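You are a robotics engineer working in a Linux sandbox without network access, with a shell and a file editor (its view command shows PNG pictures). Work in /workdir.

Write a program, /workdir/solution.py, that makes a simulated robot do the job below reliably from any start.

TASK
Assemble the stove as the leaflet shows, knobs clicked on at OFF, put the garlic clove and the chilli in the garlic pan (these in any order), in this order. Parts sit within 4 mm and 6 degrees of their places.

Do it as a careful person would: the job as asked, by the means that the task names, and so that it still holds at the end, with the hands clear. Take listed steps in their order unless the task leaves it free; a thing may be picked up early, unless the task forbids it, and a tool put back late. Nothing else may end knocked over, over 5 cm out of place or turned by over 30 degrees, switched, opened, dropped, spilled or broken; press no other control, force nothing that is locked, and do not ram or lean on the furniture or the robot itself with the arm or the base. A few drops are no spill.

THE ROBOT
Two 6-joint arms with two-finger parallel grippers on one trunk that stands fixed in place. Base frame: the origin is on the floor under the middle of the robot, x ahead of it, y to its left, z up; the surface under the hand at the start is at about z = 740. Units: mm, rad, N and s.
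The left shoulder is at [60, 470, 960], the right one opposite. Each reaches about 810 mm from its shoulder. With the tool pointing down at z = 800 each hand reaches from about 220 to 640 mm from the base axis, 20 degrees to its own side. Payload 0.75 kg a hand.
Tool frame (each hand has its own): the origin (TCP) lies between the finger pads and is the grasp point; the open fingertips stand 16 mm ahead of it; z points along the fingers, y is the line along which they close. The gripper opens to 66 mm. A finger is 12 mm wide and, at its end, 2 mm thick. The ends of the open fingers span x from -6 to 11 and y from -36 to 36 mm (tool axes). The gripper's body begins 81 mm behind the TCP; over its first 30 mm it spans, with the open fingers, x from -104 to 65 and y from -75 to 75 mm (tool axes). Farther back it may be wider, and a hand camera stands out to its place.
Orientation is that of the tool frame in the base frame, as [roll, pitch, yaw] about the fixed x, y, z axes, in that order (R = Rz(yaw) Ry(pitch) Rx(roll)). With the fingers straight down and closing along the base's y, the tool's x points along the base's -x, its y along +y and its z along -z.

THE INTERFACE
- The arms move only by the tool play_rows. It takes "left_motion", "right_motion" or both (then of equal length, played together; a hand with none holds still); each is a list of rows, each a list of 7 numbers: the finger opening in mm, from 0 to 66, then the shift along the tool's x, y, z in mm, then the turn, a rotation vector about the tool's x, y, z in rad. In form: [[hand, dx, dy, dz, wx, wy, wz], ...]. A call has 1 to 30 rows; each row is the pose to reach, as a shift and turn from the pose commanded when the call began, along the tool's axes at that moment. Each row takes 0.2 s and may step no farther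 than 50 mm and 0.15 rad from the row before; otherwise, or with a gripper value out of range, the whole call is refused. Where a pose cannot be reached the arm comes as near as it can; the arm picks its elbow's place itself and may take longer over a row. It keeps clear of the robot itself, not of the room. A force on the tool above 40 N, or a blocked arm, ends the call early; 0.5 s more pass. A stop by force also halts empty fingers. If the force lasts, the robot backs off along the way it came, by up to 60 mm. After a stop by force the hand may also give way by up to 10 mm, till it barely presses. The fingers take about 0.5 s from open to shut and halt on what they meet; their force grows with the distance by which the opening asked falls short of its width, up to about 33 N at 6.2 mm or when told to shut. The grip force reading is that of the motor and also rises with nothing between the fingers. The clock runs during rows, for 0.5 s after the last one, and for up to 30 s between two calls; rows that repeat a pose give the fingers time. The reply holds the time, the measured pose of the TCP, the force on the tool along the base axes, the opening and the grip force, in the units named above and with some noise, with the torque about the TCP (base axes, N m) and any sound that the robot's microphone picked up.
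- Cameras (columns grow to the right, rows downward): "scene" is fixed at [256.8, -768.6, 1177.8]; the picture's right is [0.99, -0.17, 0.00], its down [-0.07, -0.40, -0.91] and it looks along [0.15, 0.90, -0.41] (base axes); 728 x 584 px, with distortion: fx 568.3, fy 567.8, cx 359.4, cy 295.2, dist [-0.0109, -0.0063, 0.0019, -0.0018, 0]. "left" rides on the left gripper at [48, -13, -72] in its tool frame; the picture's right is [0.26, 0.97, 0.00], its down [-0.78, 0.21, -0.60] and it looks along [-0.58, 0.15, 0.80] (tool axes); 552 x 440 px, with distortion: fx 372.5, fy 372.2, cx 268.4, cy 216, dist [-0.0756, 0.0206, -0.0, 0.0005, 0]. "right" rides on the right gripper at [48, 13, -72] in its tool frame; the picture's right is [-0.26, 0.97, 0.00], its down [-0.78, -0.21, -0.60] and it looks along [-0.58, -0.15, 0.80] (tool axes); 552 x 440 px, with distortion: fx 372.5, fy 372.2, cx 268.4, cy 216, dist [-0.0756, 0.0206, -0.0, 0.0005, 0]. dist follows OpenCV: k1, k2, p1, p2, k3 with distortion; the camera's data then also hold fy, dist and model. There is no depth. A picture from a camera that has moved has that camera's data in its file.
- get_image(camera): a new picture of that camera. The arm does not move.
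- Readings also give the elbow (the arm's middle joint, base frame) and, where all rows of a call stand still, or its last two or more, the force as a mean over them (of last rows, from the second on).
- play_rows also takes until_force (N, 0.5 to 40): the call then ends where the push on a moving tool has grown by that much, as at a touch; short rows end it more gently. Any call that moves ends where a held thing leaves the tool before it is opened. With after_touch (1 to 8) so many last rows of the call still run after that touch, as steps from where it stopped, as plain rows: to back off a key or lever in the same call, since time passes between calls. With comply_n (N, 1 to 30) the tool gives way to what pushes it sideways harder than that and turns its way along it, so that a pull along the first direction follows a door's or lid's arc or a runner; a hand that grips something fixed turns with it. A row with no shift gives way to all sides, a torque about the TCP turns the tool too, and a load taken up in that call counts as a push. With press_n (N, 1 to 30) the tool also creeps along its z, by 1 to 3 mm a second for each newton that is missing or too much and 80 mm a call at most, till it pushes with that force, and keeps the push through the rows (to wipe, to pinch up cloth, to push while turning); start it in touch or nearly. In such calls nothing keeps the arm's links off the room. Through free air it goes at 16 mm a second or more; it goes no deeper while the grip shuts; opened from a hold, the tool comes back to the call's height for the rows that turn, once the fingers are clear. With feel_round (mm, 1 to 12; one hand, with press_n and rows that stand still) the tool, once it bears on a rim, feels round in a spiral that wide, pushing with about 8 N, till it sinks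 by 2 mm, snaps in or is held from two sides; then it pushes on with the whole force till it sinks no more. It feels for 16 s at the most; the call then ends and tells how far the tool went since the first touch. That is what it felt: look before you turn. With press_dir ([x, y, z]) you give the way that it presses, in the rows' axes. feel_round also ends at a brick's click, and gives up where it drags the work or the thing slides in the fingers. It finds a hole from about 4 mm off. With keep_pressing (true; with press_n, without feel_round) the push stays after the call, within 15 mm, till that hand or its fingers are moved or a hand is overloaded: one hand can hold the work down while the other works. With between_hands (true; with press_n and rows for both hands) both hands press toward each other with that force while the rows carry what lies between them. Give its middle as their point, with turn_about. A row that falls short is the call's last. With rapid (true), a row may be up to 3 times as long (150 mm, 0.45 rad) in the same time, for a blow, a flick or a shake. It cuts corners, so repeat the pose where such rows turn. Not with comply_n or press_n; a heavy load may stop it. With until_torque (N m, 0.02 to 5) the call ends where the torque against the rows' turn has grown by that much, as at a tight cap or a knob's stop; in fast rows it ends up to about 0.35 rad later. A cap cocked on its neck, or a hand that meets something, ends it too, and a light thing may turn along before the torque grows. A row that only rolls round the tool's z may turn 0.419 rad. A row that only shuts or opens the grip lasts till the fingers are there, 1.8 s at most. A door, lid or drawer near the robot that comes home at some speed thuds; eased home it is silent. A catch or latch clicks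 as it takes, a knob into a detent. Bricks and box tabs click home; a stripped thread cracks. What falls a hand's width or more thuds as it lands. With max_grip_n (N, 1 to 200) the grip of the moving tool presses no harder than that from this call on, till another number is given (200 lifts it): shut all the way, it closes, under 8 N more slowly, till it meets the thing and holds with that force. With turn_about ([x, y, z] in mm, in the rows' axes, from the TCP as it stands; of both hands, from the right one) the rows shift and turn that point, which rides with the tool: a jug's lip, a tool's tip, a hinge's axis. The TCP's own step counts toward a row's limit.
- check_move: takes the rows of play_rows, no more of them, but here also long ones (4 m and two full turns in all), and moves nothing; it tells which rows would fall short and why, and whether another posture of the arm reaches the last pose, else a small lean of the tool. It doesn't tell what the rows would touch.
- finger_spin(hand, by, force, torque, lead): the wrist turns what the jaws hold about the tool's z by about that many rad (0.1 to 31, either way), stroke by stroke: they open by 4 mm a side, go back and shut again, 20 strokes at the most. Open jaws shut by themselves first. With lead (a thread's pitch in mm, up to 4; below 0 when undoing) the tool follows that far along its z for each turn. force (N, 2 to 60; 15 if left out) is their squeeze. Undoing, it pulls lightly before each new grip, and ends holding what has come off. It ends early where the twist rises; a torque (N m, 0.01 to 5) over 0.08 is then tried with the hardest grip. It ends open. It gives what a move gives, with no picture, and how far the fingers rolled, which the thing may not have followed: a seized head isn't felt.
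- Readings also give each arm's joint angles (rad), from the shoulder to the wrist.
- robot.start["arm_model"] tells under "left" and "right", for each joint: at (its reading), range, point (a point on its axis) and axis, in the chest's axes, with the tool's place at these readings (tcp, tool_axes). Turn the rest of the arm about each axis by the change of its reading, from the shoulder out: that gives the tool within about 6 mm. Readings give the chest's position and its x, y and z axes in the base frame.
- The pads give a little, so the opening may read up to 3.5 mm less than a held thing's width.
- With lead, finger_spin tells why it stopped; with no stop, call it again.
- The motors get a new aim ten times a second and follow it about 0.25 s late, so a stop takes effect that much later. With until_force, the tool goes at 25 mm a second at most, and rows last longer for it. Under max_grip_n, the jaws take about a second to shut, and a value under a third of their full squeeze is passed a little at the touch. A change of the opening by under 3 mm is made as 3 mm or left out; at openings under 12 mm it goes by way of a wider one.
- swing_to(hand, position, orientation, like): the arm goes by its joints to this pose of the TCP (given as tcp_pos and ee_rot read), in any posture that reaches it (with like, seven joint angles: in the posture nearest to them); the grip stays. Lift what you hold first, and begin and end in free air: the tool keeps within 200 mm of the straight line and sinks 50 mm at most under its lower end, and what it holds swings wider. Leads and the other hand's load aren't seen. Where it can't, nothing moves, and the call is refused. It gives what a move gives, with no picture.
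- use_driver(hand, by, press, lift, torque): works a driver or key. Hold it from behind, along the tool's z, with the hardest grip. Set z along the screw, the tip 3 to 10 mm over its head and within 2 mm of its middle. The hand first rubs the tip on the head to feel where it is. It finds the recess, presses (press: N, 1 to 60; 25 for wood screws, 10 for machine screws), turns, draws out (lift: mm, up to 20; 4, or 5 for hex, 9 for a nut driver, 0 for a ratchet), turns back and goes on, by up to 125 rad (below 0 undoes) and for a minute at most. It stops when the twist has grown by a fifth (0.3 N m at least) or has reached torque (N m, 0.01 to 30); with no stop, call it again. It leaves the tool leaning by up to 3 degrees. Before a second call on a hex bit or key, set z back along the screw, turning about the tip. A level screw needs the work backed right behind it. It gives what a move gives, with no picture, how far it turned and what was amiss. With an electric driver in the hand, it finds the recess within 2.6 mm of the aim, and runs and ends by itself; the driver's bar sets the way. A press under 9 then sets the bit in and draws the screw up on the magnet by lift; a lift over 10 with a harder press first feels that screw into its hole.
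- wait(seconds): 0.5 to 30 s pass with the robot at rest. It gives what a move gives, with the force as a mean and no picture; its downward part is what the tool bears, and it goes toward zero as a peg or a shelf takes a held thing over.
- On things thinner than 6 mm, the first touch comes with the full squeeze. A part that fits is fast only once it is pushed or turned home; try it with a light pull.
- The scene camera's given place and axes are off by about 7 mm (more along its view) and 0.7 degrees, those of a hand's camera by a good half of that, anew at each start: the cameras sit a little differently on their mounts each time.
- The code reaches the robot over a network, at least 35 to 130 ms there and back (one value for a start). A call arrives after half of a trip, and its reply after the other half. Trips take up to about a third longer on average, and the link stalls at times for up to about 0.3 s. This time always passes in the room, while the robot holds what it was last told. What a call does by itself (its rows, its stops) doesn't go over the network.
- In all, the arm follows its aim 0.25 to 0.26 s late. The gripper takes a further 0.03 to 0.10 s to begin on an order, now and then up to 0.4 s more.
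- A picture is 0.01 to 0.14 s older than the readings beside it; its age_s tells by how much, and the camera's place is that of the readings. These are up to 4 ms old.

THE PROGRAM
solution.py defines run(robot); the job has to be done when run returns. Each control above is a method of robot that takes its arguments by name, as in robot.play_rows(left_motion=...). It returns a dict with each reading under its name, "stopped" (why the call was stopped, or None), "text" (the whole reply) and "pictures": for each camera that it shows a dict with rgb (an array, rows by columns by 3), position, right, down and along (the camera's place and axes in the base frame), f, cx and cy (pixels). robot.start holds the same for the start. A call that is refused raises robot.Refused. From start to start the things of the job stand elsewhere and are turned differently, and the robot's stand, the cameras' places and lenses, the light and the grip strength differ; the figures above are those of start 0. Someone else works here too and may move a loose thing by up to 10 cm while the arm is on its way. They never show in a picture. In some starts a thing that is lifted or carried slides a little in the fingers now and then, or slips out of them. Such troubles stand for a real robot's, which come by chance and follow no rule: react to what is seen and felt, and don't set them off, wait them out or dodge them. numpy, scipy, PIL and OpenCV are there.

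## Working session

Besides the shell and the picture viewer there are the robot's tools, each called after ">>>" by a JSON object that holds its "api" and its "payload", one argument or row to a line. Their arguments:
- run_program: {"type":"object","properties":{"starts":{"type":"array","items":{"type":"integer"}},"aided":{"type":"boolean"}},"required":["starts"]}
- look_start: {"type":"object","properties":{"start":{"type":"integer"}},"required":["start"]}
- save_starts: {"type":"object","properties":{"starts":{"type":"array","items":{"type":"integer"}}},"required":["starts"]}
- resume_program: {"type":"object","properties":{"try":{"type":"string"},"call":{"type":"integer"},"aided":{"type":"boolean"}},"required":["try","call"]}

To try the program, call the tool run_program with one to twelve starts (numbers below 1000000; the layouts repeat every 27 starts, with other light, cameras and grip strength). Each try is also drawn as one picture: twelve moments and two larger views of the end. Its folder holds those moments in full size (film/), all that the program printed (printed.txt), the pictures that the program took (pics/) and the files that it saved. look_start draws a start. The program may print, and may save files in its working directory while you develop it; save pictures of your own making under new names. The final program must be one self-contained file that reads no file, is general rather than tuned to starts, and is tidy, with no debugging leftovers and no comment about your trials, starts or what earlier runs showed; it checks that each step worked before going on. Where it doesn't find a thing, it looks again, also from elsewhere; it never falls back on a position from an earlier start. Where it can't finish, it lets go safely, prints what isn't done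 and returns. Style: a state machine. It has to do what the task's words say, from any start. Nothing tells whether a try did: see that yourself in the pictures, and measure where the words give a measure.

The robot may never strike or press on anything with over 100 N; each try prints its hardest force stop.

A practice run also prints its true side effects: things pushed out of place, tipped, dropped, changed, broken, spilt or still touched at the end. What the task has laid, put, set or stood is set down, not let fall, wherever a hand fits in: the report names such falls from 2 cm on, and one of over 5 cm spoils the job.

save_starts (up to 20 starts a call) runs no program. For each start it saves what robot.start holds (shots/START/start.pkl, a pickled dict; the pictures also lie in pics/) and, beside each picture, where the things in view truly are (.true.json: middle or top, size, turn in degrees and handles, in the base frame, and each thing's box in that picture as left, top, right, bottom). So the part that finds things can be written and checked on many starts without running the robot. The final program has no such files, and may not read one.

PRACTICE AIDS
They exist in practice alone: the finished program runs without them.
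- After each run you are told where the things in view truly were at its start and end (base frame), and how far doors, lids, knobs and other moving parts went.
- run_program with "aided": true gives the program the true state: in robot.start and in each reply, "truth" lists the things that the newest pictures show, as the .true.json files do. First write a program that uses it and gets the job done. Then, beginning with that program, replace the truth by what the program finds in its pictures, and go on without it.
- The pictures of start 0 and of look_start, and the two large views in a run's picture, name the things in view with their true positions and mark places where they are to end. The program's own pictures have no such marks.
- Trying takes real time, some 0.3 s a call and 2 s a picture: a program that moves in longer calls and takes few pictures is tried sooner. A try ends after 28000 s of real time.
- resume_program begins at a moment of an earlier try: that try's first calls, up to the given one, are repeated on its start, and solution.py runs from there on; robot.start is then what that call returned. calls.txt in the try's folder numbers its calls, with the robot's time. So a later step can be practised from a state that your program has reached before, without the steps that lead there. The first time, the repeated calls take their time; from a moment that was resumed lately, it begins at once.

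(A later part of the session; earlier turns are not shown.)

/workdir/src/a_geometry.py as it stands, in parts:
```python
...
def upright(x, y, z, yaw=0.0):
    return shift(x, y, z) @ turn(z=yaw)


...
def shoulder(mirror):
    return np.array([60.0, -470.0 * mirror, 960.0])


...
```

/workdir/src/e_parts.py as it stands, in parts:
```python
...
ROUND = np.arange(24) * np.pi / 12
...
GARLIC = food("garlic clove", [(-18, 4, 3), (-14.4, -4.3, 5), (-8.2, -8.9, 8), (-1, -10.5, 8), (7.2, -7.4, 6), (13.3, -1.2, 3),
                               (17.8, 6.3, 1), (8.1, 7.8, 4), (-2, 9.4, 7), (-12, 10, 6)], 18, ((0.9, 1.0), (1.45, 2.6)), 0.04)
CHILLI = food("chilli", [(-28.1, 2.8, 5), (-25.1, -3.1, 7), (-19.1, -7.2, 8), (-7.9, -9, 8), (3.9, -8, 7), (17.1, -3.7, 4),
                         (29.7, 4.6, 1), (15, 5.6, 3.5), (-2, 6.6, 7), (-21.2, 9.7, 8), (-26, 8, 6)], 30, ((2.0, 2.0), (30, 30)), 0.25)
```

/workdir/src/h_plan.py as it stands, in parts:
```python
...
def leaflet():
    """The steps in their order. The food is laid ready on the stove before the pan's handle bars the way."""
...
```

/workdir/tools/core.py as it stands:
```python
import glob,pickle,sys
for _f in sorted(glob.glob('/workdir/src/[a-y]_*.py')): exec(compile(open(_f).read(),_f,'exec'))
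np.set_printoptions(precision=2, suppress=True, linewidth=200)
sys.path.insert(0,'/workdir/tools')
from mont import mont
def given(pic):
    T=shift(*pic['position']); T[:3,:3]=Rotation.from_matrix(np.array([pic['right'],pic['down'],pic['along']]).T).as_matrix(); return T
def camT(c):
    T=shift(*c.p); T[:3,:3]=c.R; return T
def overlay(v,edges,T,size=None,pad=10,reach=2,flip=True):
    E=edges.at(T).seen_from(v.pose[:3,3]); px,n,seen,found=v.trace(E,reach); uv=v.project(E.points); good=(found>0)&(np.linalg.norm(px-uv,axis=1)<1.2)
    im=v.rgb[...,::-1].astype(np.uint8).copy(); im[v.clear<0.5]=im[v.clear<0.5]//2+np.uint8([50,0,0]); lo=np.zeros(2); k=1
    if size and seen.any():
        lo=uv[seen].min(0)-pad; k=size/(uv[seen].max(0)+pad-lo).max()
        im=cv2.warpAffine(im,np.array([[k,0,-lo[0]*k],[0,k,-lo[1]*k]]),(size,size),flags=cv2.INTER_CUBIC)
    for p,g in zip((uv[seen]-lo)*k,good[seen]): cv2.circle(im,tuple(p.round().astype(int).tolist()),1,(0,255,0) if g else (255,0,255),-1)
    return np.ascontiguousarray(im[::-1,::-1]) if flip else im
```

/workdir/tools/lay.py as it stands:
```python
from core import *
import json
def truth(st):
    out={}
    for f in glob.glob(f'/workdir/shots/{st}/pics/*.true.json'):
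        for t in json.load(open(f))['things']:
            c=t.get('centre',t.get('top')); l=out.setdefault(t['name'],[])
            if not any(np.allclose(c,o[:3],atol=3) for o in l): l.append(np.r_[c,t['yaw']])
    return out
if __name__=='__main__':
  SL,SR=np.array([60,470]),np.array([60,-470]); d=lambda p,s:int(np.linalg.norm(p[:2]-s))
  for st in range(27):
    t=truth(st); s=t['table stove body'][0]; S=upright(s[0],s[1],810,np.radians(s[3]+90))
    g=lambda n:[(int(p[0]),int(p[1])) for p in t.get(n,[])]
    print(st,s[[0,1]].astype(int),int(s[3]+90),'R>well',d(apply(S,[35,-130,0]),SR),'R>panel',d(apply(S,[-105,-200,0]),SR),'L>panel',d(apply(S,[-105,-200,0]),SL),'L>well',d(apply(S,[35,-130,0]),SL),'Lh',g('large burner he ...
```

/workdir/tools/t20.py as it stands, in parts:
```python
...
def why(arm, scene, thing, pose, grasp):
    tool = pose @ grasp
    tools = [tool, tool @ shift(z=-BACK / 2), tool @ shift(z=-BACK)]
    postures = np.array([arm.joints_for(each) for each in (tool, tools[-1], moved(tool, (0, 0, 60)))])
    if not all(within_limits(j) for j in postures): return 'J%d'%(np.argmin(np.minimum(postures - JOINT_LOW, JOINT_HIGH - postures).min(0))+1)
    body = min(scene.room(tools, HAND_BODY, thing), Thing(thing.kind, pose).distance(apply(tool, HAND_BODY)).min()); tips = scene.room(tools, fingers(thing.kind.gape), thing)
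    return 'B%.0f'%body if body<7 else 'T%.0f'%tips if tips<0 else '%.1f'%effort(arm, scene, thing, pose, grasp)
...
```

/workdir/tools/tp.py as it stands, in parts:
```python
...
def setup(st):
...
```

```bash
cd /workdir && cut -c1-210 runs/014_start18/out.txt | head -150; ls runs | tail -5; ls runs/014_start18
```

```text
CAL left [ 0.  -0.6 -7.2 -0.5 48.1 25. ] [-0.3 -0.1  0.4] (368.8 144.0 4.5|-0.2 -0.3 6)
CAL right [ -0.2 -13.3   0.1  47.1 -40.7 -10.2] [-5.2 -0.4 -6.7] (374.0 147.8 5.5|-0.2 -0.3 7)
SURVEY large burner head 1.00 (-123.0 -309.1 745.0|-0.1 -0.2 -0); drip bowl 0.91 (-2.9 -367.5 744.4|-0.3 0.3 0); small burner cap 1.00 (-131.6 -389.1 744.8|-0.1 -0.0 -0); stove knob 0.88 (-147.1 -526.2 744.9|0.
#58 t=153 PLAN drip bowl in the large well try 1 right cost 3.2 tilt 46 from (-2.9 -367.5 744.4|-0.3 0.3 0) to (-122.0 -203.0 810.0|0.0 0.0 45)
   #61 track d[0. 0. 0.] 0.95 (-2.8 -365.5 746.8|-0.3 0.2 0) was (-0.1 -2.0 -2.4|-0.3 0.3 0) T(-3 -367 757|-96)
   #66 grasp CARRY w 10.6 32.9 (-0.6 0.4 -0.1|0.1 0.2 0)
   #70 load d[-0.8 -1.5 -1.5] 0.82  slid (-5.0 -4.8 -11.2|4.2 9.6 2) at (-122.9 -212.2 821.4|-3.6 9.8 47) T(-124 -210 833|-48) w 8.4
     #73 bring 7: (1.2 -0.4 7.2|-0.1 0.1 -0) [2.0, 1.7, 1.5]
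     #78 bring 4: (0.7 0.5 4.3|-0.0 -0.1 -0) [4.5, 1.2, 3.9]
     #79 bring 0: (1.8 1.0 3.4|0.1 -0.4 -1) [-1.9, -3.9, 9.6]
   #83 track d[-0.7 -0.9 -0.5] 0.91 (-123.6 -204.0 812.2|-0.2 -0.1 44) was (3.4 2.0 -2.2|0.0 0.0 -0) T(-124 -204 823|-47)
   CHECK PLAN
#83 t=201 PLAN drip bowl in the large well try 2 left cost 2.4 tilt 44 from (-123.6 -204.0 812.2|-0.2 -0.1 44) to (35.0 130.0 792.2|0.0 0.0 60)
   #86 track d[-0.  -0.4  0.2] 0.89 (-123.4 -203.7 810.9|-0.1 0.2 44) was (-0.2 -0.3 1.4|-0.2 -0.1 0) T(-124 -204 823|-47)
   #90 grasp CARRY w 9.8 33.4 (-0.7 -0.3 -0.7|-0.4 0.1 -0)
   #94 load d[-0.1 -0.8 -0.5] 0.81  slid (4.2 0.7 -13.5|-9.6 -4.8 0) at (33.0 135.4 818.7|0.3 -11.2 61) T(33 132 832|-29) w 8.4
     #97 bring 25: (0.5 0.2 25.2|0.1 0.1 0) [0.3, -0.2, 2.2]
   #98 load d[ 0.1 -0.8 -0.6] 0.85  slid (3.9 0.6 -12.6|-8.9 -4.6 0) at (37.7 134.0 805.5|-2.6 -9.4 60) T(37 132 819|-30) w 8.4
     #103 bring 22: (0.7 -1.0 22.1|-0.0 -0.0 0) [-2.2, 0.3, -1.4]
     #104 bring 14: (1.9 -1.3 14.7|-0.1 0.2 0) [0.9, 0.0, 3.6]
   #108 track d[0.1 0.3 0.1] 0.97 (36.0 127.7 792.9|-0.2 -0.2 60) was (0.9 1.0 -0.7|0.0 0.0 -0) T(36 128 805|-28)
   CHECK done
#108 t=247 PLAN drip bowl in the small well try 1 right cost 2.9 tilt 44 from (167.6 -383.3 745.3|0.0 0.2 -0) to (35.0 -130.0 792.2|0.0 0.0 90)
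   #112 track d[0. 0. 0.] 0.95 (168.0 -380.1 745.3|-0.1 0.2 0) was (-0.4 -3.1 0.0|0.0 0.2 -0) T(168 -385 757|-96)
   #117 grasp CARRY w 9.4 33.7 (0.3 0.8 -0.3|0.4 -0.4 -0)
   #122 load d[0. 0. 0.] 0.64 UNSEEN slid (-3.5 0.8 -10.6|8.8 -0.4 -0) at (37.6 -137.6 820.5|-0.2 9.4 90) T(40 -143 823|-8) w 7.4
     #127 bring 25: (5.2 -6.8 24.5|0.3 0.1 -1) [-8.2, -19.0, 4.6]
   #128 load d[0. 0. 0.] 0.92  slid (-7.4 1.2 -10.6|10.1 -1.6 0) at (39.6 -145.0 805.9|1.6 10.2 90) T(40 -144 817|-8) w 7.9
     #133 bring 22: (3.8 -2.8 22.7|-0.0 -0.0 -1) [2.1, -14.5, 5.5]
     #134 bring 14: (4.0 -3.7 14.7|-0.6 0.2 -0) [0.1, -17.2, 6.7]
   #138 track d[0. 0. 0.] 0.99 (30.9 -138.6 797.8|2.5 4.8 90) was (8.1 5.0 -5.6|0.0 0.0 -0) T(31 -138 810|-4)
   CHECK PLAN
#138 t=307 PLAN pan support over the large burner try 1 left cost 0.5 tilt 0 from (228.0 369.7 742.7|0.0 0.2 81) to (35.0 130.0 810.0|0.0 0.0 90)
   #141 track d[0. 0. 0.] 0.84 (228.3 370.0 742.7|-0.1 0.2 81) was (-0.3 -0.3 -0.0|0.0 0.2 -0) T(228 370 761|-99)
   #145 grasp CARRY w 3.6 33.2 (-0.0 -0.4 -0.3|-0.1 0.1 -0)
  #147 play_rows STOP ['stopped in row 7 (left hand): the held thing left the tool; the commanded pose is now the measured one']
#147 travel EXC Stopped()
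#148 RECOVER SEEK (225.8 370.6 832.8|0.5 0.2 81)
#150 SEEK PLAN (218.0 370.2 742.5|0.1 0.2 82)
#152 t=332 PLAN pan support over the large burner try 3 left cost 0.5 tilt 0 from (218.0 370.2 742.5|0.1 0.2 82) to (35.0 130.0 810.0|0.0 0.0 90)
   #154 track d[0. 0. 0.] 0.81 (218.6 370.5 742.6|-0.0 0.2 82) was (-0.5 -0.3 -0.1|0.1 0.2 0) T(219 371 761|-98)
   #159 grasp CARRY w 3.6 33.1 (-0.0 -1.5 -0.1|0.0 0.0 -0)
   #162 load d[0. 0. 0.] 0.56 UNSEEN slid (-0.0 -1.5 -0.1|0.0 0.0 -0) at (34.8 129.7 838.3|0.0 -0.0 90) T(35 130 855|-90) w 3.6
     #163 bring 13: (-0.9 -0.0 12.6|0.1 -0.0 -0) [0.4, -0.2, -0.8]
   #164 load d[0. 0. 0.] 0.60 UNSEEN slid (-0.0 -1.5 -0.1|0.0 0.0 -0) at (34.1 129.9 822.6|0.0 -0.0 90) T(34 130 840|-90) w 3.6
     #169 bring 10: (-0.7 -0.1 10.0|0.0 0.1 0) [-0.3, 0.2, -1.1]
     #170 bring 4: (-1.9 0.7 2.9|0.3 -0.2 -0) [0.7, -1.1, 0.1]
     #171 bring 0: (-1.0 -0.1 0.8|0.1 0.0 -0) [-1.7, 0.3, 0.0]
     #172 bring -3: (-0.1 -0.3 -0.4|-0.1 0.1 -0) [0.6, 1.2, 8.2]
   #176 track d[ 0.1 -0.3 -0. ] 0.74 (35.2 128.6 812.7|-2.4 1.4 90) was (-0.4 1.0 -2.7|0.0 0.0 0) T(35 130 827|-90)
   CHECK PLAN
#176 t=374 PLAN pan support over the small burner try 1 left cost 0.7 tilt 0 from (23.0 402.1 743.0|0.1 0.2 81) to (35.0 -130.0 810.0|0.0 0.0 0)
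   #178 track d[0. 0. 0.] 0.76 (22.9 402.3 742.6|-0.1 0.3 81) was (0.1 -0.2 0.5|0.1 0.2 0) T(22 403 761|-99)
   #186 grasp CARRY w 3.6 33.3 (-0.0 -0.3 0.8|0.2 -0.1 -0)
   #190 load d[0. 0. 0.] 0.57 UNSEEN slid (-0.0 -0.3 0.8|0.2 -0.1 -0) at (32.0 -130.9 841.1|-0.0 -0.2 -0) T(31 -131 858|-180) w 3.6
     #195 bring 13: (0.9 -0.2 13.8|-0.1 0.1 -0) [0.4, -0.1, -2.4]
   #196 load d[0. 0. 0.] 0.56 UNSEEN slid (-0.0 -0.3 0.8|0.2 -0.1 -0) at (35.4 -131.1 823.7|-0.1 -0.0 -0) T(34 -131 841|-180) w 3.6
     #201 bring 10: (-0.1 1.1 7.4|0.0 -0.2 0) [4.0, -5.5, -4.0]
     #202 bring 4: (0.4 -0.0 3.9|0.0 -0.0 0) [0.7, -0.3, -1.1]
     #203 bring 0: (0.7 0.4 0.5|0.2 -0.0 0) [0.1, -0.4, 1.1]
     #204 bring -3: (1.3 0.6 -0.5|0.0 0.0 0) [1.1, -1.9, 5.6]
   #208 track d[0. 0. 0.] 0.83 (35.1 -130.8 809.2|0.2 0.1 0) was (1.3 1.4 0.8|0.0 0.0 -0) T(35 -130 827|-180)
   CHECK done
#208 t=428 PLAN knob on the large burner's spindle try 1 right cost 1.6 tilt 0 from (-140.3 -461.0 745.4|-0.0 -0.0 19) to (-102.0 -200.0 810.0|0.0 0.0 165)
   #211 track d[0. 0. 0.] 0.80 (-140.4 -460.8 746.7|-0.3 -0.2 20) was (0.1 -0.2 -1.3|-0.0 -0.0 -1) T(-139 -463 756|-71)
   #219 grasp CARRY w 11.3 33.5 (-1.5 0.0 0.1|0.2 0.1 0)
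   #223 load d[0. 0. 0.] 0.72  slid (-0.4 0.2 0.3|-1.0 0.0 1) at (-103.0 -199.0 833.1|0.7 -0.7 165) T(-107 -201 844|74) w 11.3
     #225 bring 7: (0.3 -0.6 7.1|0.3 0.1 -0) [-1.8, -3.7, -0.9]
     #228 bring 4: (-0.1 -0.0 4.0|0.1 -0.1 -0) [3.5, 3.4, -2.4]
     #229 bring 0: (0.7 0.3 2.6|-0.2 -0.3 -0) [-0.2, -0.1, 7.8]
   #234 track d[-0.9 -1.1 -0.2] 0.78 (-103.3 -201.6 810.8|-0.0 0.4 164) was (2.0 2.0 -0.8|0.0 0.0 0) T(-104 -201 822|74)
   CHECK PLAN
#234 t=478 PLAN knob on the large burner's spindle try 2 left cost 1.1 tilt 0 from (-103.3 -201.6 810.8|-0.0 0.4 164) to (-104.0 130.0 811.0|0.0 0.0 0)
   #238 track d[-1.1 -0.4  0.5] 0.72 (-103.8 -202.1 810.7|0.3 0.5 167) was (0.4 0.5 0.1|-0.0 0.4 -3) T(-104 -201 822|74)
   #246 grasp CARRY w 11.3 33.0 (-1.3 0.0 -0.3|0.2 0.2 -0)
   #250 load d[0.  0.4 0.5] 0.63 UNSEEN slid (-1.3 0.0 -0.3|0.2 0.2 -0) at (-103.8 130.3 845.5|0.2 -0.3 0) T(-105 131 857|-90) w 11.3
     #251 bring 17: (-0.1 1.1 17.1|0.3 -0.3 0) [0.9, 0.3, 1.6]
   #252 load d[0.  0.5 0.9] 0.58 UNSEEN slid (-1.3 0.0 -0.3|0.2 0.2 -0) at (-104.1 131.3 828.7|0.2 -0.3 0) T(-106 132 840|-90) w 11.3
     #253 bring 14: (-0.0 0.1 13.6|-0.2 0.1 -0) [0.8, 0.1, 2.6]
     #254 bring 8: (1.0 -0.1 9.4|0.0 0.1 -0) [-1.0, 0.8, 6.5]
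     #255 bring 0: (1.3 -0.1 1.9|0.1 -0.2 -0) [0.8, 0.7, 1.5]
     #256 bring -3: (1.6 -0.3 0.8|-0.0 -0.1 -0) [0.3, 2.9, 13.8]
  #257 play_rows  ['heard: snap']
     #257 push 25: (1.5 -0.1 -0.5|-0.1 0.0 -0) [-3.6, 6.8, 28.7]
   #262 track d[-0.1  0.1  0. ] 0.84 (-103.7 129.9 810.2|-0.6 0.4 -1) was (1.1 0.0 0.8|0.0 0.0 1) T(-104 131 823|-90)
   CHECK done
#262 t=536 PLAN knob on the small burner's spindle try 1 right cost 1.0 tilt 0 from (-147.1 -526.2 744.9|0.2 0.3 -46) to (-104.0 -130.0 811.0|0.0 0.0 0)
   #265 track d[0. 0. 0.] 0.84 (-146.7 -523.5 746.3|0.2 0.6 -46) was (-0.4 -2.7 -1.4|0.2 0.3 0) T(-146 -528 756|-136)
   #271 grasp CARRY w 11.0 32.7 (-0.5 0.0 0.7|0.1 0.3 0)
   #275 load d[ 0.4 -2.3 -1. ] 0.74  slid (0.8 0.1 -1.6|-3.9 -0.1 1) at (-107.2 -129.6 842.4|-4.0 -1.0 0) T(-108 -129 856|-90) w 11.0
     #277 bring 17: (-0.3 -0.3 16.7|0.2 0.2 0) [-4.0, -6.8, -0.1]
   #278 load d[ 0.2 -3.  -1.6] 0.70  slid (0.9 0.1 -1.7|-4.5 -0.2 1) at (-104.2 -131.1 826.8|-0.4 0.1 0) T(-104 -131 841|-91) w 11.0
     #280 bring 14: (-0.1 -0.1 13.8|-0.1 -0.0 -0) [-4.1, -4.9, 0.8]
     #281 bring 8: (0.9 0.2 6.9|-0.1 0.1 -0) [-0.1, 0.2, 1.9]
     #282 bring 0: (0.2 0.7 0.3|-0.0 0.0 -0) [0.2, 1.9, 4.6]
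     #283 bring -3: (0.2 0.7 0.2|-0.0 0.0 -0) [-1.6, -2.3, 7.1]
  #284 play_rows  ['heard: snap']
     #284 push 25: (-0.2 0.8 -2.4|-0.3 -0.3 0) [-6.0, -11.8, 26.8]
   #289 track d[ 1.  -0.4  0.2] 0.82 (-101.0 -129.0 811.7|-0.1 -0.4 1) was (-3.2 -0.1 -0.7|0.0 0.0 -1) T(-104 -130 823|-91)
   CHECK PLAN
#289 t=583 PLAN spoon in its rest try 1 right cost 1.3 tilt 1 from (97.1 -559.5 755.7|-0.8 0.2 -6) to (-30.0 -160.0 844.0|0.0 0.0 90)
   #291 track d[0. 0. 0.] 1.00 (96.4 -559.2 754.6|-0.8 0.2 -6) was (0.7 -0.4 1.1|-0.8 0.2 0) T(99 -561 757|-96)
   #295 grasp CARRY w 12.7 33.1 (-0.9 0.0 -1.7|0.2 -0.2 -0)
   #298 load d[-1.7 -0.5 -0.6] 0.92  slid (1.4 0.3 -3.2|0.0 -0.2 0) at (-34.5 -157.4 865.3|0.1 0.1 91) T(-35 -158 872|-0) w 12.7
     #299 bring 7: (0.5 -0.7 6.8|-0.0 -0.1 -0) [1.5, 1.4, 1.2]
     #304 bring 4: (0.8 0.9 7.2|-0.3 -0.3 0) [-0.5, -0.1, -0.7]
     #305 bring 0: (1.2 1.2 2.9|-0.5 -0.5 -0) [0.2, 1.3, 1.4]
   #309 track d[-0.4 -0.6 -0.1] 0.84 (-27.7 -159.2 843.4|0.1 0.2 90) was (-1.1 0.3 0.6|0.0 0.0 0) T(-28 -161 849|-1)
   CHECK PLAN
#309 t=616 PLAN spoon in its rest try 2 left cost 0.8 tilt 0 from (-27.7 -159.2 843.4|0.1 0.2 90) to (0.0 0.0 812.0|0.0 0.0 0)
   #312 track d[0. 0. 0.] 0.90 (-28.0 -158.9 843.2|0.1 0.4 89) was (0.2 -0.2 0.2|0.1 0.2 0) T(-28 -161 849|-1)
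   #320 grasp CARRY w 12.7 33.0 (-1.2 0.0 -1.8|0.3 0.1 0)
   #323 load d[0. 0. 0.] 0.92  slid (-1.3 0.9 -3.4|5.6 0.0 -0) at (-0.5 3.6 841.1|5.5 -0.3 -0) T(-2 3 846|-90) w 12.7
     #325 bring 14: (0.1 1.0 14.3|0.0 -0.2 0) [1.8, -0.9, -1.3]
   #326 load d[0. 0. 0.] 0.92  slid (-2.7 1.0 -4.2|5.5 0.0 0) at (-2.4 0.7 825.5|-0.1 -0.3 0) T(-3 1 832|-90) w 12.7
     #331 bring 11: (0.8 -0.1 11.3|-0.2 -0.1 -0) [-0.5, 0.7, -1.7]
     #332 bring 5: (-0.7 -0.1 3.7|0.0 0.1 -0) [0.2, -0.4, 1.4]
     #333 bring 0: (-0.4 0.0 -0.1|0.0 -0.1 -0) [-0.6, 1.7, 2.2]
     #334 bring -3: (0.0 -1.1 -2.3|-0.1 0.3 -0) [-0.1, -0.1, 5.0]
     #335 bring -6: (0.2 -1.1 -2.4|-0.1 0.3 -0) [-1.2, 1.2, 11.0]
   #340 track d[0. 0. 0.] 0.69 (2.1 -0.7 811.2|3.6 -0.8 -1) was (-1.9 -0.4 0.8|0.0 0.0 1) T(-2 -1 816|-90)
   CHECK done
#340 t=666 PLAN pan on the small burner try 1 left cost 1.9 tilt 29 from (287.8 -49.3 741.5|-0.3 -0.1 -99) to (35.0 -130.0 844.0|0.0 0.0 -125)
   #342 track d[0. 0. 0.] 0.77? (287.2 -48.3 740.3|-0.2 0.0 -99) was (0.6 -0.9 1.1|-0.3 -0.1 0) T(288 -49 744|-98)
#343 SEEK PLAN (287.3 -48.9 740.0|0.2 0.0 -99)
#346 t=684 PLAN pan on the small burner try 2 left cost 1.9 tilt 29 from (287.3 -48.9 740.0|0.2 0.0 -99) to (35.0 -130.0 844.0|0.0 0.0 -125)
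   #348 track d[0. 0. 0.] 0.76? (287.1 -48.6 740.2|-0.0 0.2 -99) was (0.2 -0.3 -0.1|0.2 0.0 -0) T(288 -49 744|-98)
#349 SEEK PLAN (287.7 -47.6 740.0|0.3 -0.2 -99)
#350 t=699 PLAN pan on the small burner try 3 left cost 1.9 tilt 28 from (287.7 -47.6 740.0|0.3 -0.2 -99) to (35.0 -130.0 844.0|0.0 0.0 -125)
   #352 track d[0. 0. 0.] 0.78? (287.0 -48.4 739.7|0.1 -0.2 -99) was (0.7 0.8 0.2|0.3 -0.2 -0) T(288 -49 744|-98)
#353 SEEK PLAN (287.4 -49.8 740.5|-0.0 0.1 -100)
#354 t=713 PLAN pan on the small burner try 4 left cost 1.9 tilt 29 from (287.4 -49.8 740.5|-0.0 0.1 -100) to (35.0 -130.0 844.0|0.0 0.0 -125)
   #356 track d[0. 0. 0.] 0.75? (287.6 -48.7 740.0|-0.0 0.2 -100) was (-0.2 -1.1 0.5|-0.0 0.1 0) T(288 -49 744|-98)
#357 SEEK PLAN (287.4 -49.0 740.0|0.1 0.0 -99)
#358 PLAN -> State.FINISH pan on the small burner
cpu 144
012_start0
012_start18
013_start0
014_start0
014_start18
calls.txt
film
film.png
log.pkl
out.txt
pics
printed.txt
solution.py
```

```bash
cd /workdir/tools && cat calls.py | head -30; python3 calls.py 14_18 121 135 | cut -c1-250; cat ../runs/014_start18/printed.txt | cut -c1-300 | head
```

```text
from rl import *
r=Run(sys.argv[1]); a,b=int(sys.argv[2]),int(sys.argv[3])
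for n in range(a,b+1):
    if n not in r.calls: continue
    c=r.calls[n]; o=c['o']; kw=c['kw']
    side='left' if 'left_motion' in kw or kw.get('hand')=='left' or kw.get('camera')=='left' else 'right'
    rows=kw.get(side+'_motion')
    opt={k:v for k,v in kw.items() if 'motion' not in k and k not in('position','orientation')}
    s=f"#{n} {c['name']} {side[0]} {opt if opt else ''}"
    if rows: s+=f" rows {len(rows)} last {np.round(rows[-1],2).tolist()}"
    if side+'_tcp_pos' in o: s+=f"\n     t {o['clock']} tcp {o[side+'_tcp_pos']} F {o[side+'_contact_force']} T {o[side+'_ft_torque']} w {o[side+'_gripper_width']} g {o[side+'_grasp_force']}"
    print(s)
#121 play_rows r  rows 15 last [0.0, 8.8, -109.58, 125.84, -0.01, 0.03, -0.01]
     t 285.5 tcp [429.9, -64.4, 852.7] F [-1.7, -3.4, 4.2] T [0.11, 0.08, 0.27] w 7.4 g 32.9
#122 get_image r {'camera': 'right'}
#123 play_rows r  rows 3 last [0.0, 5.17, -5.98, 15.79, -0.01, 0.01, -0.0]
     t 289.0 tcp [430.2, -67.3, 839.1] F [-1.7, -9.4, 6.4] T [0.29, -0.02, 0.32] w 7.7 g 33.2
#124 play_rows r  rows 2 last [0.0, -4.14, 8.5, 0.15, -0.01, -0.01, 0.0]
     t 290.0 tcp [430.4, -67.4, 837.7] F [-9.4, -15.5, 5.6] T [0.36, -0.1, 0.36] w 7.9 g 33.2
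#125 play_rows r  rows 2 last [0.0, 2.8, 2.9, 2.36, -0.0, 0.01, 0.0]
     t 291.0 tcp [430.7, -67.5, 837.6] F [-7.4, -16.9, 6.4] T [0.24, -0.06, 0.44] w 7.9 g 32.9
#126 play_rows r  rows 2 last [0.0, 1.74, 2.78, 2.4, -0.0, 0.0, 0.0]
     t 292.0 tcp [430.9, -67.5, 837.0] F [-9.9, -19.7, 8.0] T [0.27, -0.19, 0.31] w 7.9 g 33.4
#127 play_rows r  rows 2 last [0.0, 1.09, 8.08, -2.17, -0.01, -0.0, -0.02]
     t 293.0 tcp [431.2, -67.3, 837.5] F [-8.2, -19.0, 4.6] T [0.19, -0.12, 0.15] w 7.9 g 33.0
#128 get_image r {'camera': 'right'}
#129 play_rows r  rows 2 last [0.0, 10.45, -9.93, 14.88, 0.01, 0.01, -0.0]
     t 294.2 tcp [428.3, -62.2, 831.4] F [-4.6, -15.9, 6.3] T [0.39, -0.12, 0.28] w 8.4 g 33.3
#130 play_rows r  rows 2 last [0.0, -5.7, 17.59, -9.85, -0.01, -0.02, -0.03]
     t 295.2 tcp [428.1, -60.1, 834.3] F [-4.2, -13.5, 0.9] T [0.32, -0.07, 0.2] w 8.2 g 33.0
#131 play_rows r  rows 2 last [0.0, 7.59, -9.28, 8.03, 0.01, 0.02, 0.02]
     t 296.2 tcp [428.6, -59.9, 834.4] F [-0.1, -13.2, 5.2] T [0.35, -0.11, 0.39] w 8.2 g 33.1
#132 play_rows r  rows 2 last [0.0, -1.01, 5.72, -0.92, -0.01, -0.0, -0.02]
     t 297.2 tcp [428.6, -59.8, 834.5] F [-3.5, -17.3, 4.7] T [0.41, -0.19, 0.14] w 8.2 g 32.7
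#133 play_rows r  rows 2 last [0.0, 4.76, -2.43, 2.38, 0.0, 0.01, 0.0]
     t 298.2 tcp [428.6, -59.8, 834.8] F [2.1, -14.5, 5.5] T [0.24, -0.18, 0.23] w 7.9 g 32.6
#134 play_rows r  rows 4 last [0.0, 1.81, -9.39, 11.19, 0.0, 0.01, 0.0]
     t 299.6 tcp [428.9, -60.3, 827.3] F [0.1, -17.2, 6.7] T [0.37, -0.23, 0.3] w 8.9 g 32.9
#135 play_rows r {'max_grip_n': 200.0} rows 5 last [18.0, -28.0, -17.76, -28.61, 0.01, -0.06, 0.01]
     t 301.2 tcp [422.2, -51.9, 826.0] F [-3.6, 1.1, 0.5] T [0.07, 0.11, -0.07] w 17.3 g 0.0
Not done: pan on the small burner
```

View /workdir/runs/014_start18/film.png

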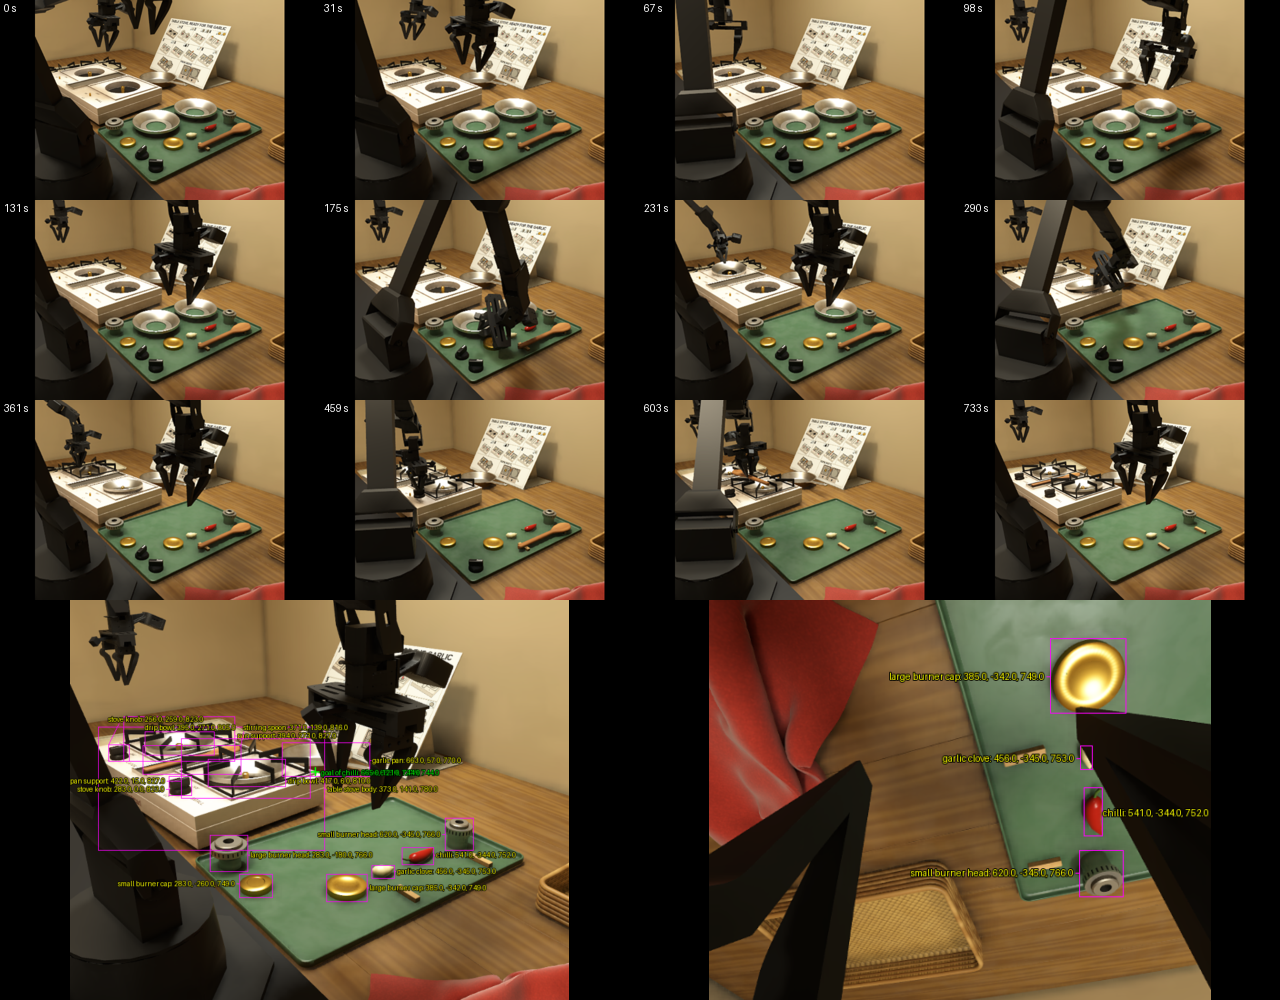

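```bash
cd /workdir/tools && cat tp.py; cat t20.py; cat rl.py; cat ed.py
```

```text
from rl import *
from lay import truth
import time
KN={k.name:k for k in (BOWL,LARGE_HEAD,SMALL_HEAD,LARGE_CAP,SMALL_CAP,KNOB,SPOON,GARLIC,CHILLI,SUPPORT)}; KN['pan']=PAN
def setup(st):
    t=truth(st); b=t['table stove body'][0]; S=upright(b[0],b[1],0,np.radians(b[3]+90)); scene=Scene(); scene.to_base=S
    arms=[Arm(Fake(st),s) for s in ('left','right')]
    for a in arms: a.calibration.origin=inverse(S); a.calibration.adopt(a.calibration.errors)
    for k,l in t.items():
        if k in KN:
            K=KN[k]
            for p in l: scene.things.append(Thing(K,inverse(S)@upright(p[0],p[1],752 if K is SPOON else 740.5 if K is PAN else 744,np.radians(p[3]+(90 if K in (KNOB,SPOON) else 0)))))
    return arms,scene
if __name__=='__main__':
  for st in eval(sys.argv[1]):
    arms,scene=setup(st); out=[]; t0=time.time()
    for step in [leaflet()[k] for k in (eval(sys.argv[2]) if len(sys.argv)>2 else range(16))]:
        c=[t for t in scene.things if t.kind is step.kind and (t.step is None or t.kind in (GARLIC,CHILLI))]
        if not c: out.append('-'); continue
        step.thing=t=min(c,key=lambda t:getattr(plan(arms,scene,step,t),'cost',99)) if len(c)>1 else c[0]; t.step=step; s=''
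        for i in range(3):
            m=plan(arms,scene,step,t)
            if not m: s+='XXX'; t.pose=step.places[0].pose; break
            s+='%s%.1f/%d'%(m.arm.side[0].upper(),m.cost,np.degrees(lean(t.pose@m.grasp@DOWN))); t.pose=m.goal
            if m.place in step.places: break
        out.append(s)
    print(st,'%.0fs'%(time.time()-t0),' '.join(out),flush=True)
from tp import *
def why(arm, scene, thing, pose, grasp):
    tool = pose @ grasp
    tools = [tool, tool @ shift(z=-BACK / 2), tool @ shift(z=-BACK)]
    postures = np.array([arm.joints_for(each) for each in (tool, tools[-1], moved(tool, (0, 0, 60)))])
    if not all(within_limits(j) for j in postures): return 'J%d'%(np.argmin(np.minimum(postures - JOINT_LOW, JOINT_HIGH - postures).min(0))+1)
    body = min(scene.room(tools, HAND_BODY, thing), Thing(thing.kind, pose).distance(apply(tool, HAND_BODY)).min()); tips = scene.room(tools, fingers(thing.kind.gape), thing)
    return 'B%.0f'%body if body<7 else 'T%.0f'%tips if tips<0 else '%.1f'%effort(arm, scene, thing, pose, grasp)
if __name__=='__main__':
    arms,scene=setup(0); step=leaflet()[0]; t=[t for t in scene.things if t.kind is BOWL][0]
    for a,p in ((0,step.depots[0].pose),(0,moved(step.places[0].pose,(0,0,14.5))),(1,t.pose),(1,step.depots[0].pose)):
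        print(a)
        for k in range(6): print(' '.join('%4s'%why(arms[a],scene,t,p,g) for g in BOWL.grasps[k::6]))
from core import *
import json
from lg import rdir
class Run:
    def __init__(s,name):
        s.dir=rdir(name); s.log=pickle.load(open(s.dir+'/log.pkl','rb')); s.start=int(s.dir.split('start')[1])
        s.calls={e['n']:e for e in s.log if e['t']=='call'}
        s.views={}
        for e in s.log:
            if e['t']=='view': s.views[(e['n'],e['side'])]=e
        from lay import truth
        s.t0=truth(s.start%27); b=s.t0['table stove body'][0]; s.S=upright(b[0],b[1],0,np.radians(b[3]+90))
    def pic(s,n,side):
        if n==0: f=f'{s.dir}/pics/000_{side}'
        else:
            fs=sorted((x for x in glob.glob(s.dir+'/pics/*.png') if not x.split('/')[-1].startswith('000_')),key=lambda x:int(x.split('/')[-1].split('_')[0])); ns=[k for k in sorted(s.calls) if s.calls[k]['name']=='get_image']
            f=fs[ns.index(n)][:-4]; assert f.endswith(side)
        p=json.load(open(f+'.json')); p['rgb']=cv2.imread(f+'.png')[...,::-1].copy(); return p
    def view(s,n,side=None):
        side=side or s.calls[n]['kw']['camera']; e=s.views[(n,side)]; tool=e['pose']@inverse(e['mount'])
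        v=View(s.pic(n,side),e['pose']).without(apply(tool,h) for h in finger_pair(FINGER_HULL,e['width'])); v.tool=tool; v.e=e; v.n=n; return v
    def truth(s,n=None):
        out=[]
        for t in s.calls[n]['o'].get('truth',[]):
            if 'centre' in t: out.append((t['name'],apply(inverse(s.S),t['centre']),np.radians(t['yaw'])-heading(s.S),t))
        return out
def label(im,t):
    im=np.ascontiguousarray(im); cv2.putText(im,str(t),(4,14),0,0.5,(0,0,0),3); cv2.putText(im,str(t),(4,14),0,0.5,(255,255,0),1); return im
class Fake:
    def __init__(s,st): s.start=pickle.load(open(f'/workdir/shots/{st%27}/start.pkl','rb'))
def recal(r,side,verbose=False):
    a=Arm(Fake(r.start),side); ks=[k for k,s in sorted(r.views) if s==side and not r.views[(k,s)].get('tag')]
    if side=='left': ks=ks[:10]
    shots=[(r.pic(k,side),r.views[(k,side)]['joints']) for k in ks]
    a.calibration.origin=r.views[(ks[-1],side)]['foot']; a.calibration.adopt(a.calibration.errors); n=calibrate(a,shots); a.ks=ks; a.shots=shots
    return a
def survey(name):
    import os
    r=Run(name); f=f'/workdir/view/cal_{name}.pkl'
    if not os.path.exists(f): pickle.dump({s:(lambda c:(c.origin,c.errors))(recal(r,s).calibration) for s in ('left','right')},open(f,'wb'))
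    C=pickle.load(open(f,'rb')); out=[]
    for (n,side),e in sorted(r.views.items()):
        if e.get('tag'):
            a=Arm(Fake(r.start),side); a.calibration.origin=C[side][0]; a.calibration.adopt(C[side][1]); v=a.view(r.pic(n,side),e['joints']); v.n=n; v.side=side; out.append(v)
    return r,out
def tr(r):
    return [(k,apply(inverse(r.S),p[:3]),np.radians(p[3])-heading(r.S)) for k,l in r.t0.items() for p in l]
def ed(f,*pairs):
    p='/workdir/'+f; s=open(p).read()
    for a,b in zip(pairs[::2],pairs[1::2]):
        assert s.count(a)==1,(f,s.count(a),a[:80]); s=s.replace(a,b)
    open(p,'w').write(s)
```

```bash
cd /workdir/tools && cat > t30.py <<'EOF'
from t20 import *
def assembled(st):
    arms,scene=setup(st)
    for step in leaflet():
        if step.kind in (GARLIC,CHILLI): continue
        t=[t for t in scene.things if t.kind is step.kind and t.step is None]
        if t: t[0].step=step; t[0].pose=step.places[0].pose
    return arms,scene
if __name__=='__main__':
  for st in (23,4,15,18,0):
    arms,scene=assembled(st); print(st,[a.shoulder.round() for a in arms])
    t=[t for t in scene.things if t.kind is CHILLI][0]
    for x,y in ((-120,-182),(-122,-200),(-122,-220),(-100,-190)):
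        rows=[]
        for a in arms:
            row=''
            for yaw in ROUND[:12]:
                c=[why(a,scene,t,upright(x,y,811,yaw),g) for g in CHILLI.grasps]
                ok=[float(v) for v in c if v[0].isdigit()]
                row+='%4s'%('%.1f'%min(ok) if ok else '-')
            rows.append(row)
        print('  ',x,y,' |'.join(rows))
EOF
python3 t30.py
```

```text
23 [array([-367.,  151.,  960.]), array([-433., -787.,  960.])]
   -120 -182  0.6 0.8 1.0 1.3 1.5 1.3 1.2 0.8 0.5 0.5 0.6 0.6 |   -   - 1.4 1.5   -   -   -   -   -   -   -   -
   -122 -200  0.7 1.0 1.3   -   -   - 1.5 1.1 0.6 0.6 0.6 0.6 |   - 1.6 1.4   -   -   -   -   -   -   -   -   -
   -122 -220  0.8 1.1 1.7   -   -   -   - 1.4 0.9 0.6 0.6 0.6 |   - 1.4 1.7   -   -   -   -   -   -   -   -   -
   -100 -190  1.0 1.3   -   -   -   -   - 1.3 0.7 0.5 0.6 0.8 |   -   -   -   -   -   -   -   -   -   -   -   -
4 [array([-406.,  184.,  960.]), array([-390., -756.,  960.])]
   -120 -182  0.6 0.8 1.0 1.3 1.4 1.3 1.2 0.8 0.6 0.6 0.6 0.6 | 1.8 1.1 1.1 1.3   -   -   -   -   -   -   -   -
   -122 -200  0.7 1.0 1.4   -   -   - 1.4 1.1 0.6 0.6 0.6 0.6 | 1.2 1.1 1.3   -   -   -   -   -   -   -   -   -
   -122 -220  0.8 1.1 1.8   -   -   -   - 1.4 0.8 0.6 0.6 0.6 | 1.0 1.2 1.7   -   -   -   -   -   -   -   - 1.2
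   -100 -190  0.9 1.3   -   -   -   -   - 1.3 0.7 0.6 0.6 0.8 | 1.5 1.3   -   -   -   -   -   -   -   -   -   -
15 [array([-403.,  187.,  960.]), array([-387., -753.,  960.])]
   -120 -182  0.6 0.8 1.0 1.3 1.4 1.3 1.2 0.8 0.6 0.6 0.6 0.6 | 1.6 1.1 1.1 1.3   -   -   -   -   -   -   -   -
   -122 -200  0.7 1.0 1.4   -   -   - 1.4 1.1 0.6 0.6 0.6 0.6 | 1.1 1.1 1.3   -   -   -   -   -   -   -   -   -
   -122 -220  0.8 1.1 1.8   -   -   -   - 1.4 0.8 0.6 0.6 0.6 | 1.0 1.2 1.7   -   -   -   -   -   -   -   - 1.1
   -100 -190  0.9 1.3   -   -   -   -   - 1.3 0.7 0.6 0.6 0.8 | 1.4 1.3   -   -   -   -   -   -   -   -   -   -
18 [array([-277.,  361.,  960.]), array([-375., -574.,  960.])]
   -120 -182  0.8 0.9 1.2 1.6 1.5 1.3 1.2 0.8 0.7 0.7 0.7 0.8 | 0.6 0.8 1.1 1.3 1.3 1.3 1.0 0.8 0.7 0.7 0.7 0.6
   -122 -200  0.9 1.2   -   -   -   - 1.4 1.1 0.7 0.8 0.8 0.9 | 0.7 1.1 1.7   -   -   - 1.3 1.0 0.8 0.7 0.7 0.7
   -122 -220  1.3   -   -   -   -   -   - 1.3 0.9 0.9 1.0 1.2 | 1.0 1.5   -   -   -   -   - 1.3 1.0 0.7 0.7 0.8
   -100 -190  1.1 2.0   -   -   -   -   - 1.2 0.8 0.7 0.8 0.9 | 1.0 1.8   -   -   -   -   - 1.4 0.9 0.7 0.7 0.8
0 [array([-366.,  189.,  960.]), array([-382., -750.,  960.])]
   -120 -182  0.6 0.8 1.0 1.3 1.4 1.3 1.2 0.8 0.5 0.6 0.6 0.6 | 2.0 1.1 1.1 1.3   -   -   -   -   -   -   -   -
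   -122 -200  0.7 1.0 1.4   -   -   - 1.4 1.1 0.6 0.6 0.6 0.6 | 1.0 1.1 1.3   -   -   -   -   -   -   -   -   -
   -122 -220  0.8 1.2 1.8   -   -   -   - 1.4 0.8 0.6 0.6 0.6 | 0.9 1.2 1.7   -   -   -   -   -   - 1.4 2.1 1.0
   -100 -190  0.9 1.3   -   -   -   -   - 1.3 0.7 0.6 0.6 0.8 | 1.5 1.3   -   -   -   -   -   -   -   -   -   -
```

```bash
cd /workdir/tools && cat marks.py; cat crops.py; cat t23.py; cat mfit.py | head -60; python3 marks.py 14_18 164 252 278 289 176 342
```

```text
from rl import *
def kind(name): return next(k for k in globals().values() if isinstance(k,Kind) and k.name==name)
if __name__=='__main__':
    r=Run(sys.argv[1]); ns=[int(a) for a in sys.argv[2:]]
    ims=[]
    for e in r.log:
        if e['t']=='mark' and e['n'] in ns:
            ns.remove(e['n']); v=r.view(e['n']); ims.append(label(overlay(v,kind(e['kind']).edges,e['pose'],flip=False),f"{e['n']} {e['tag']}"))
    for n in ns:
        v=r.view(n); ims.append(label(v.rgb[...,::-1].astype(np.uint8),n))
    c=2 if len(ims)<=4 else 3
    while len(ims)%c: ims.append(np.zeros_like(ims[0]))
    im=np.vstack([np.hstack(ims[i:i+c]) for i in range(0,len(ims),c)])
    cv2.imwrite('/workdir/view/m.png',im)
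from rl import *
def crop(v,p,half,size=260):
    c=v.project(np.array([p],float))[0]; s=v.lens[0,0]*half/np.linalg.norm(v.pose[:3,3]-p); k=size/2/s
    return cv2.warpAffine(np.sqrt(v.light)[...,::-1].astype(np.uint8),np.array([[k,0,size/2-k*c[0]],[0,k,size/2-k*c[1]]]),(size,size),flags=cv2.INTER_CUBIC)
def grid(ims,c):
    while len(ims)%c: ims.append(np.zeros_like(ims[0]))
    cv2.imwrite('/workdir/view/m.png',np.vstack([np.hstack(ims[i:i+c]) for i in range(0,len(ims),c)]))
if __name__=='__main__':
    r=Run(sys.argv[1]); half=float(sys.argv[2]); ns=[int(a) for a in sys.argv[3:]]
    M={e['n']:e for e in r.log if e['t']=='mark'}
    grid([label(crop(r.view(n),M[n]['pose'][:3,3]+[0,0,5],half),n) for n in ns],5)
from mfit import *
import time
ims=[]
for rn,ns in (('10_0',(68,96,100,120,126)),('12_18',(81,))):
    r=Run(rn); M={e['n']:e for e in r.log if e['t']=='mark'}
    for n in ns:
        v=r.view(n); held=sloped(M[n]['held'],.925); t0=time.time(); x=BOWL.near(v,v.tool,v.tool@held,(2,1.5,2.5,.05,.06,.04)); print(round(x.merit,2),end=" "); H=inverse(v.tool)@x.pose
        if H is None: print(n,None); H=held
        G=inverse(H); tip=apply(G,[3,0,14]); print(rn,n,'%.1fs'%(time.time()-t0),'rot',np.degrees(to_vector(H@inverse(held))[3:]),'tip r,h',np.hypot(*tip[:2]).round(1),tip[2].round(1),'slope',np.degrees(slope_of(H)).round(1),'mid',apply(v.tool@H,[0,0,13]),[t[1] for t in r.truth(n) if t[0]=='drip bowl'])
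        ims.append(label(overlay(v,BOWL.edges,v.tool@H,flip=False),f'{rn} {n}')[:300])
grid(ims,3)
from rl import *
from crops import crop,grid
def mfit(build,p0,pairs,spread=(1.5,1.5,.4,.003,.003,1e-4),reaches=(6,4,3,2.5,2),psd=2.0):
    p=np.array(p0,float); Ts=[T for v,T in pairs]; d=np.zeros((len(pairs),6)); sp=np.array(spread)
    for reach in reaches:
        H=np.eye(len(p))/psd**2; g=(p-np.array(p0))/psd**2; keep=[]; rms=[]
        E=build(p); Es=[build(p+1e-2*e) for e in np.eye(len(p))]
        for i,(v,_) in enumerate(pairs):
            T=Ts[i]@from_vector(d[i]); eye=v.pose[:3,3]
            px,n,seen,st=v.trace(E.at(T).seen_from(eye),reach)
            f=lambda E,T:((v.project(E.at(T).seen_from(eye).points)-px)*n).sum(1)
            m=f(E,T); w=(st>0)/(1+(m/(reach/2))**2)**2
            A=np.stack([(f(e,T)-m)/1e-2 for e in Es],1); B=np.stack([(f(E,Ts[i]@from_vector(d[i]+1e-4*a))-m)/1e-4 for a in np.eye(6)],1)
            w=w/4; C=np.linalg.inv(B.T@(B*w[:,None])+np.diag(1/sp**2)); AB=A.T@(B*w[:,None]); gb=B.T@(w*m)+d[i]/sp**2
            H+=A.T@(A*w[:,None])-AB@C@AB.T; g+=A.T@(w*m)-AB@C@gb; keep.append((C,AB,gb)); rms.append(np.sqrt((w*m*m).sum()/max(w.sum(),1e-6)))
        dp=-np.linalg.solve(H,g); p+=dp
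        for i,(C,AB,gb) in enumerate(keep): d[i]-=C@(gb+AB.T@dp)
    print('p',p,'sd',np.sqrt(np.diag(np.linalg.inv(H))),'rms',np.round(np.mean(rms),2),'n',len(pairs),'dz',d[:,2].mean().round(2),'dxy',np.abs(d[:,:2]).mean().round(2))
    return p,[T@from_vector(x) for T,x in zip(Ts,d)]
def truth_pairs(runs,name,mid,far=300,yaw=None,zs=None):
    out=[]
    for rn in runs:
        r=Run(rn)
        for (n,side),e in sorted(r.views.items()):
            if n==0: continue
            for nm,p,yw,t in r.truth(n):
                if nm==name and np.linalg.norm(p-e['pose'][:3,3])<far and (zs is None or zs(p[2])):
                    v=r.view(n,side); T=upright(p[0],p[1],p[2]-mid,0 if yaw is None else yw+yaw)
                    if v.shows(T[None,:3,3])[0]: v.run=rn; out.append((v,T))
    return out
if __name__=='__main__':
    ims=[]
    for K,p0 in ((LARGE_CAP,(29.3,7.5,27,.5)),(SMALL_CAP,(23.6,6,21,.5))):
        P=truth_pairs(['10_0','10_18'],K.name,5)
        b=lambda p:ring(p[0],p[1],WARM,-1,.36,60)+ring(p[2],p[3],WARM,1,-.36,60)
        p,Ts=mfit(b,p0,P,reaches=(10,6,4,3,2.5,2))
        ims+=[label(overlay(v,b(p),T,200,flip=False),v.n) for (v,_),T in list(zip(P,Ts))[::max(1,len(P)//12)][:12]]
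    grid(ims,8)
```

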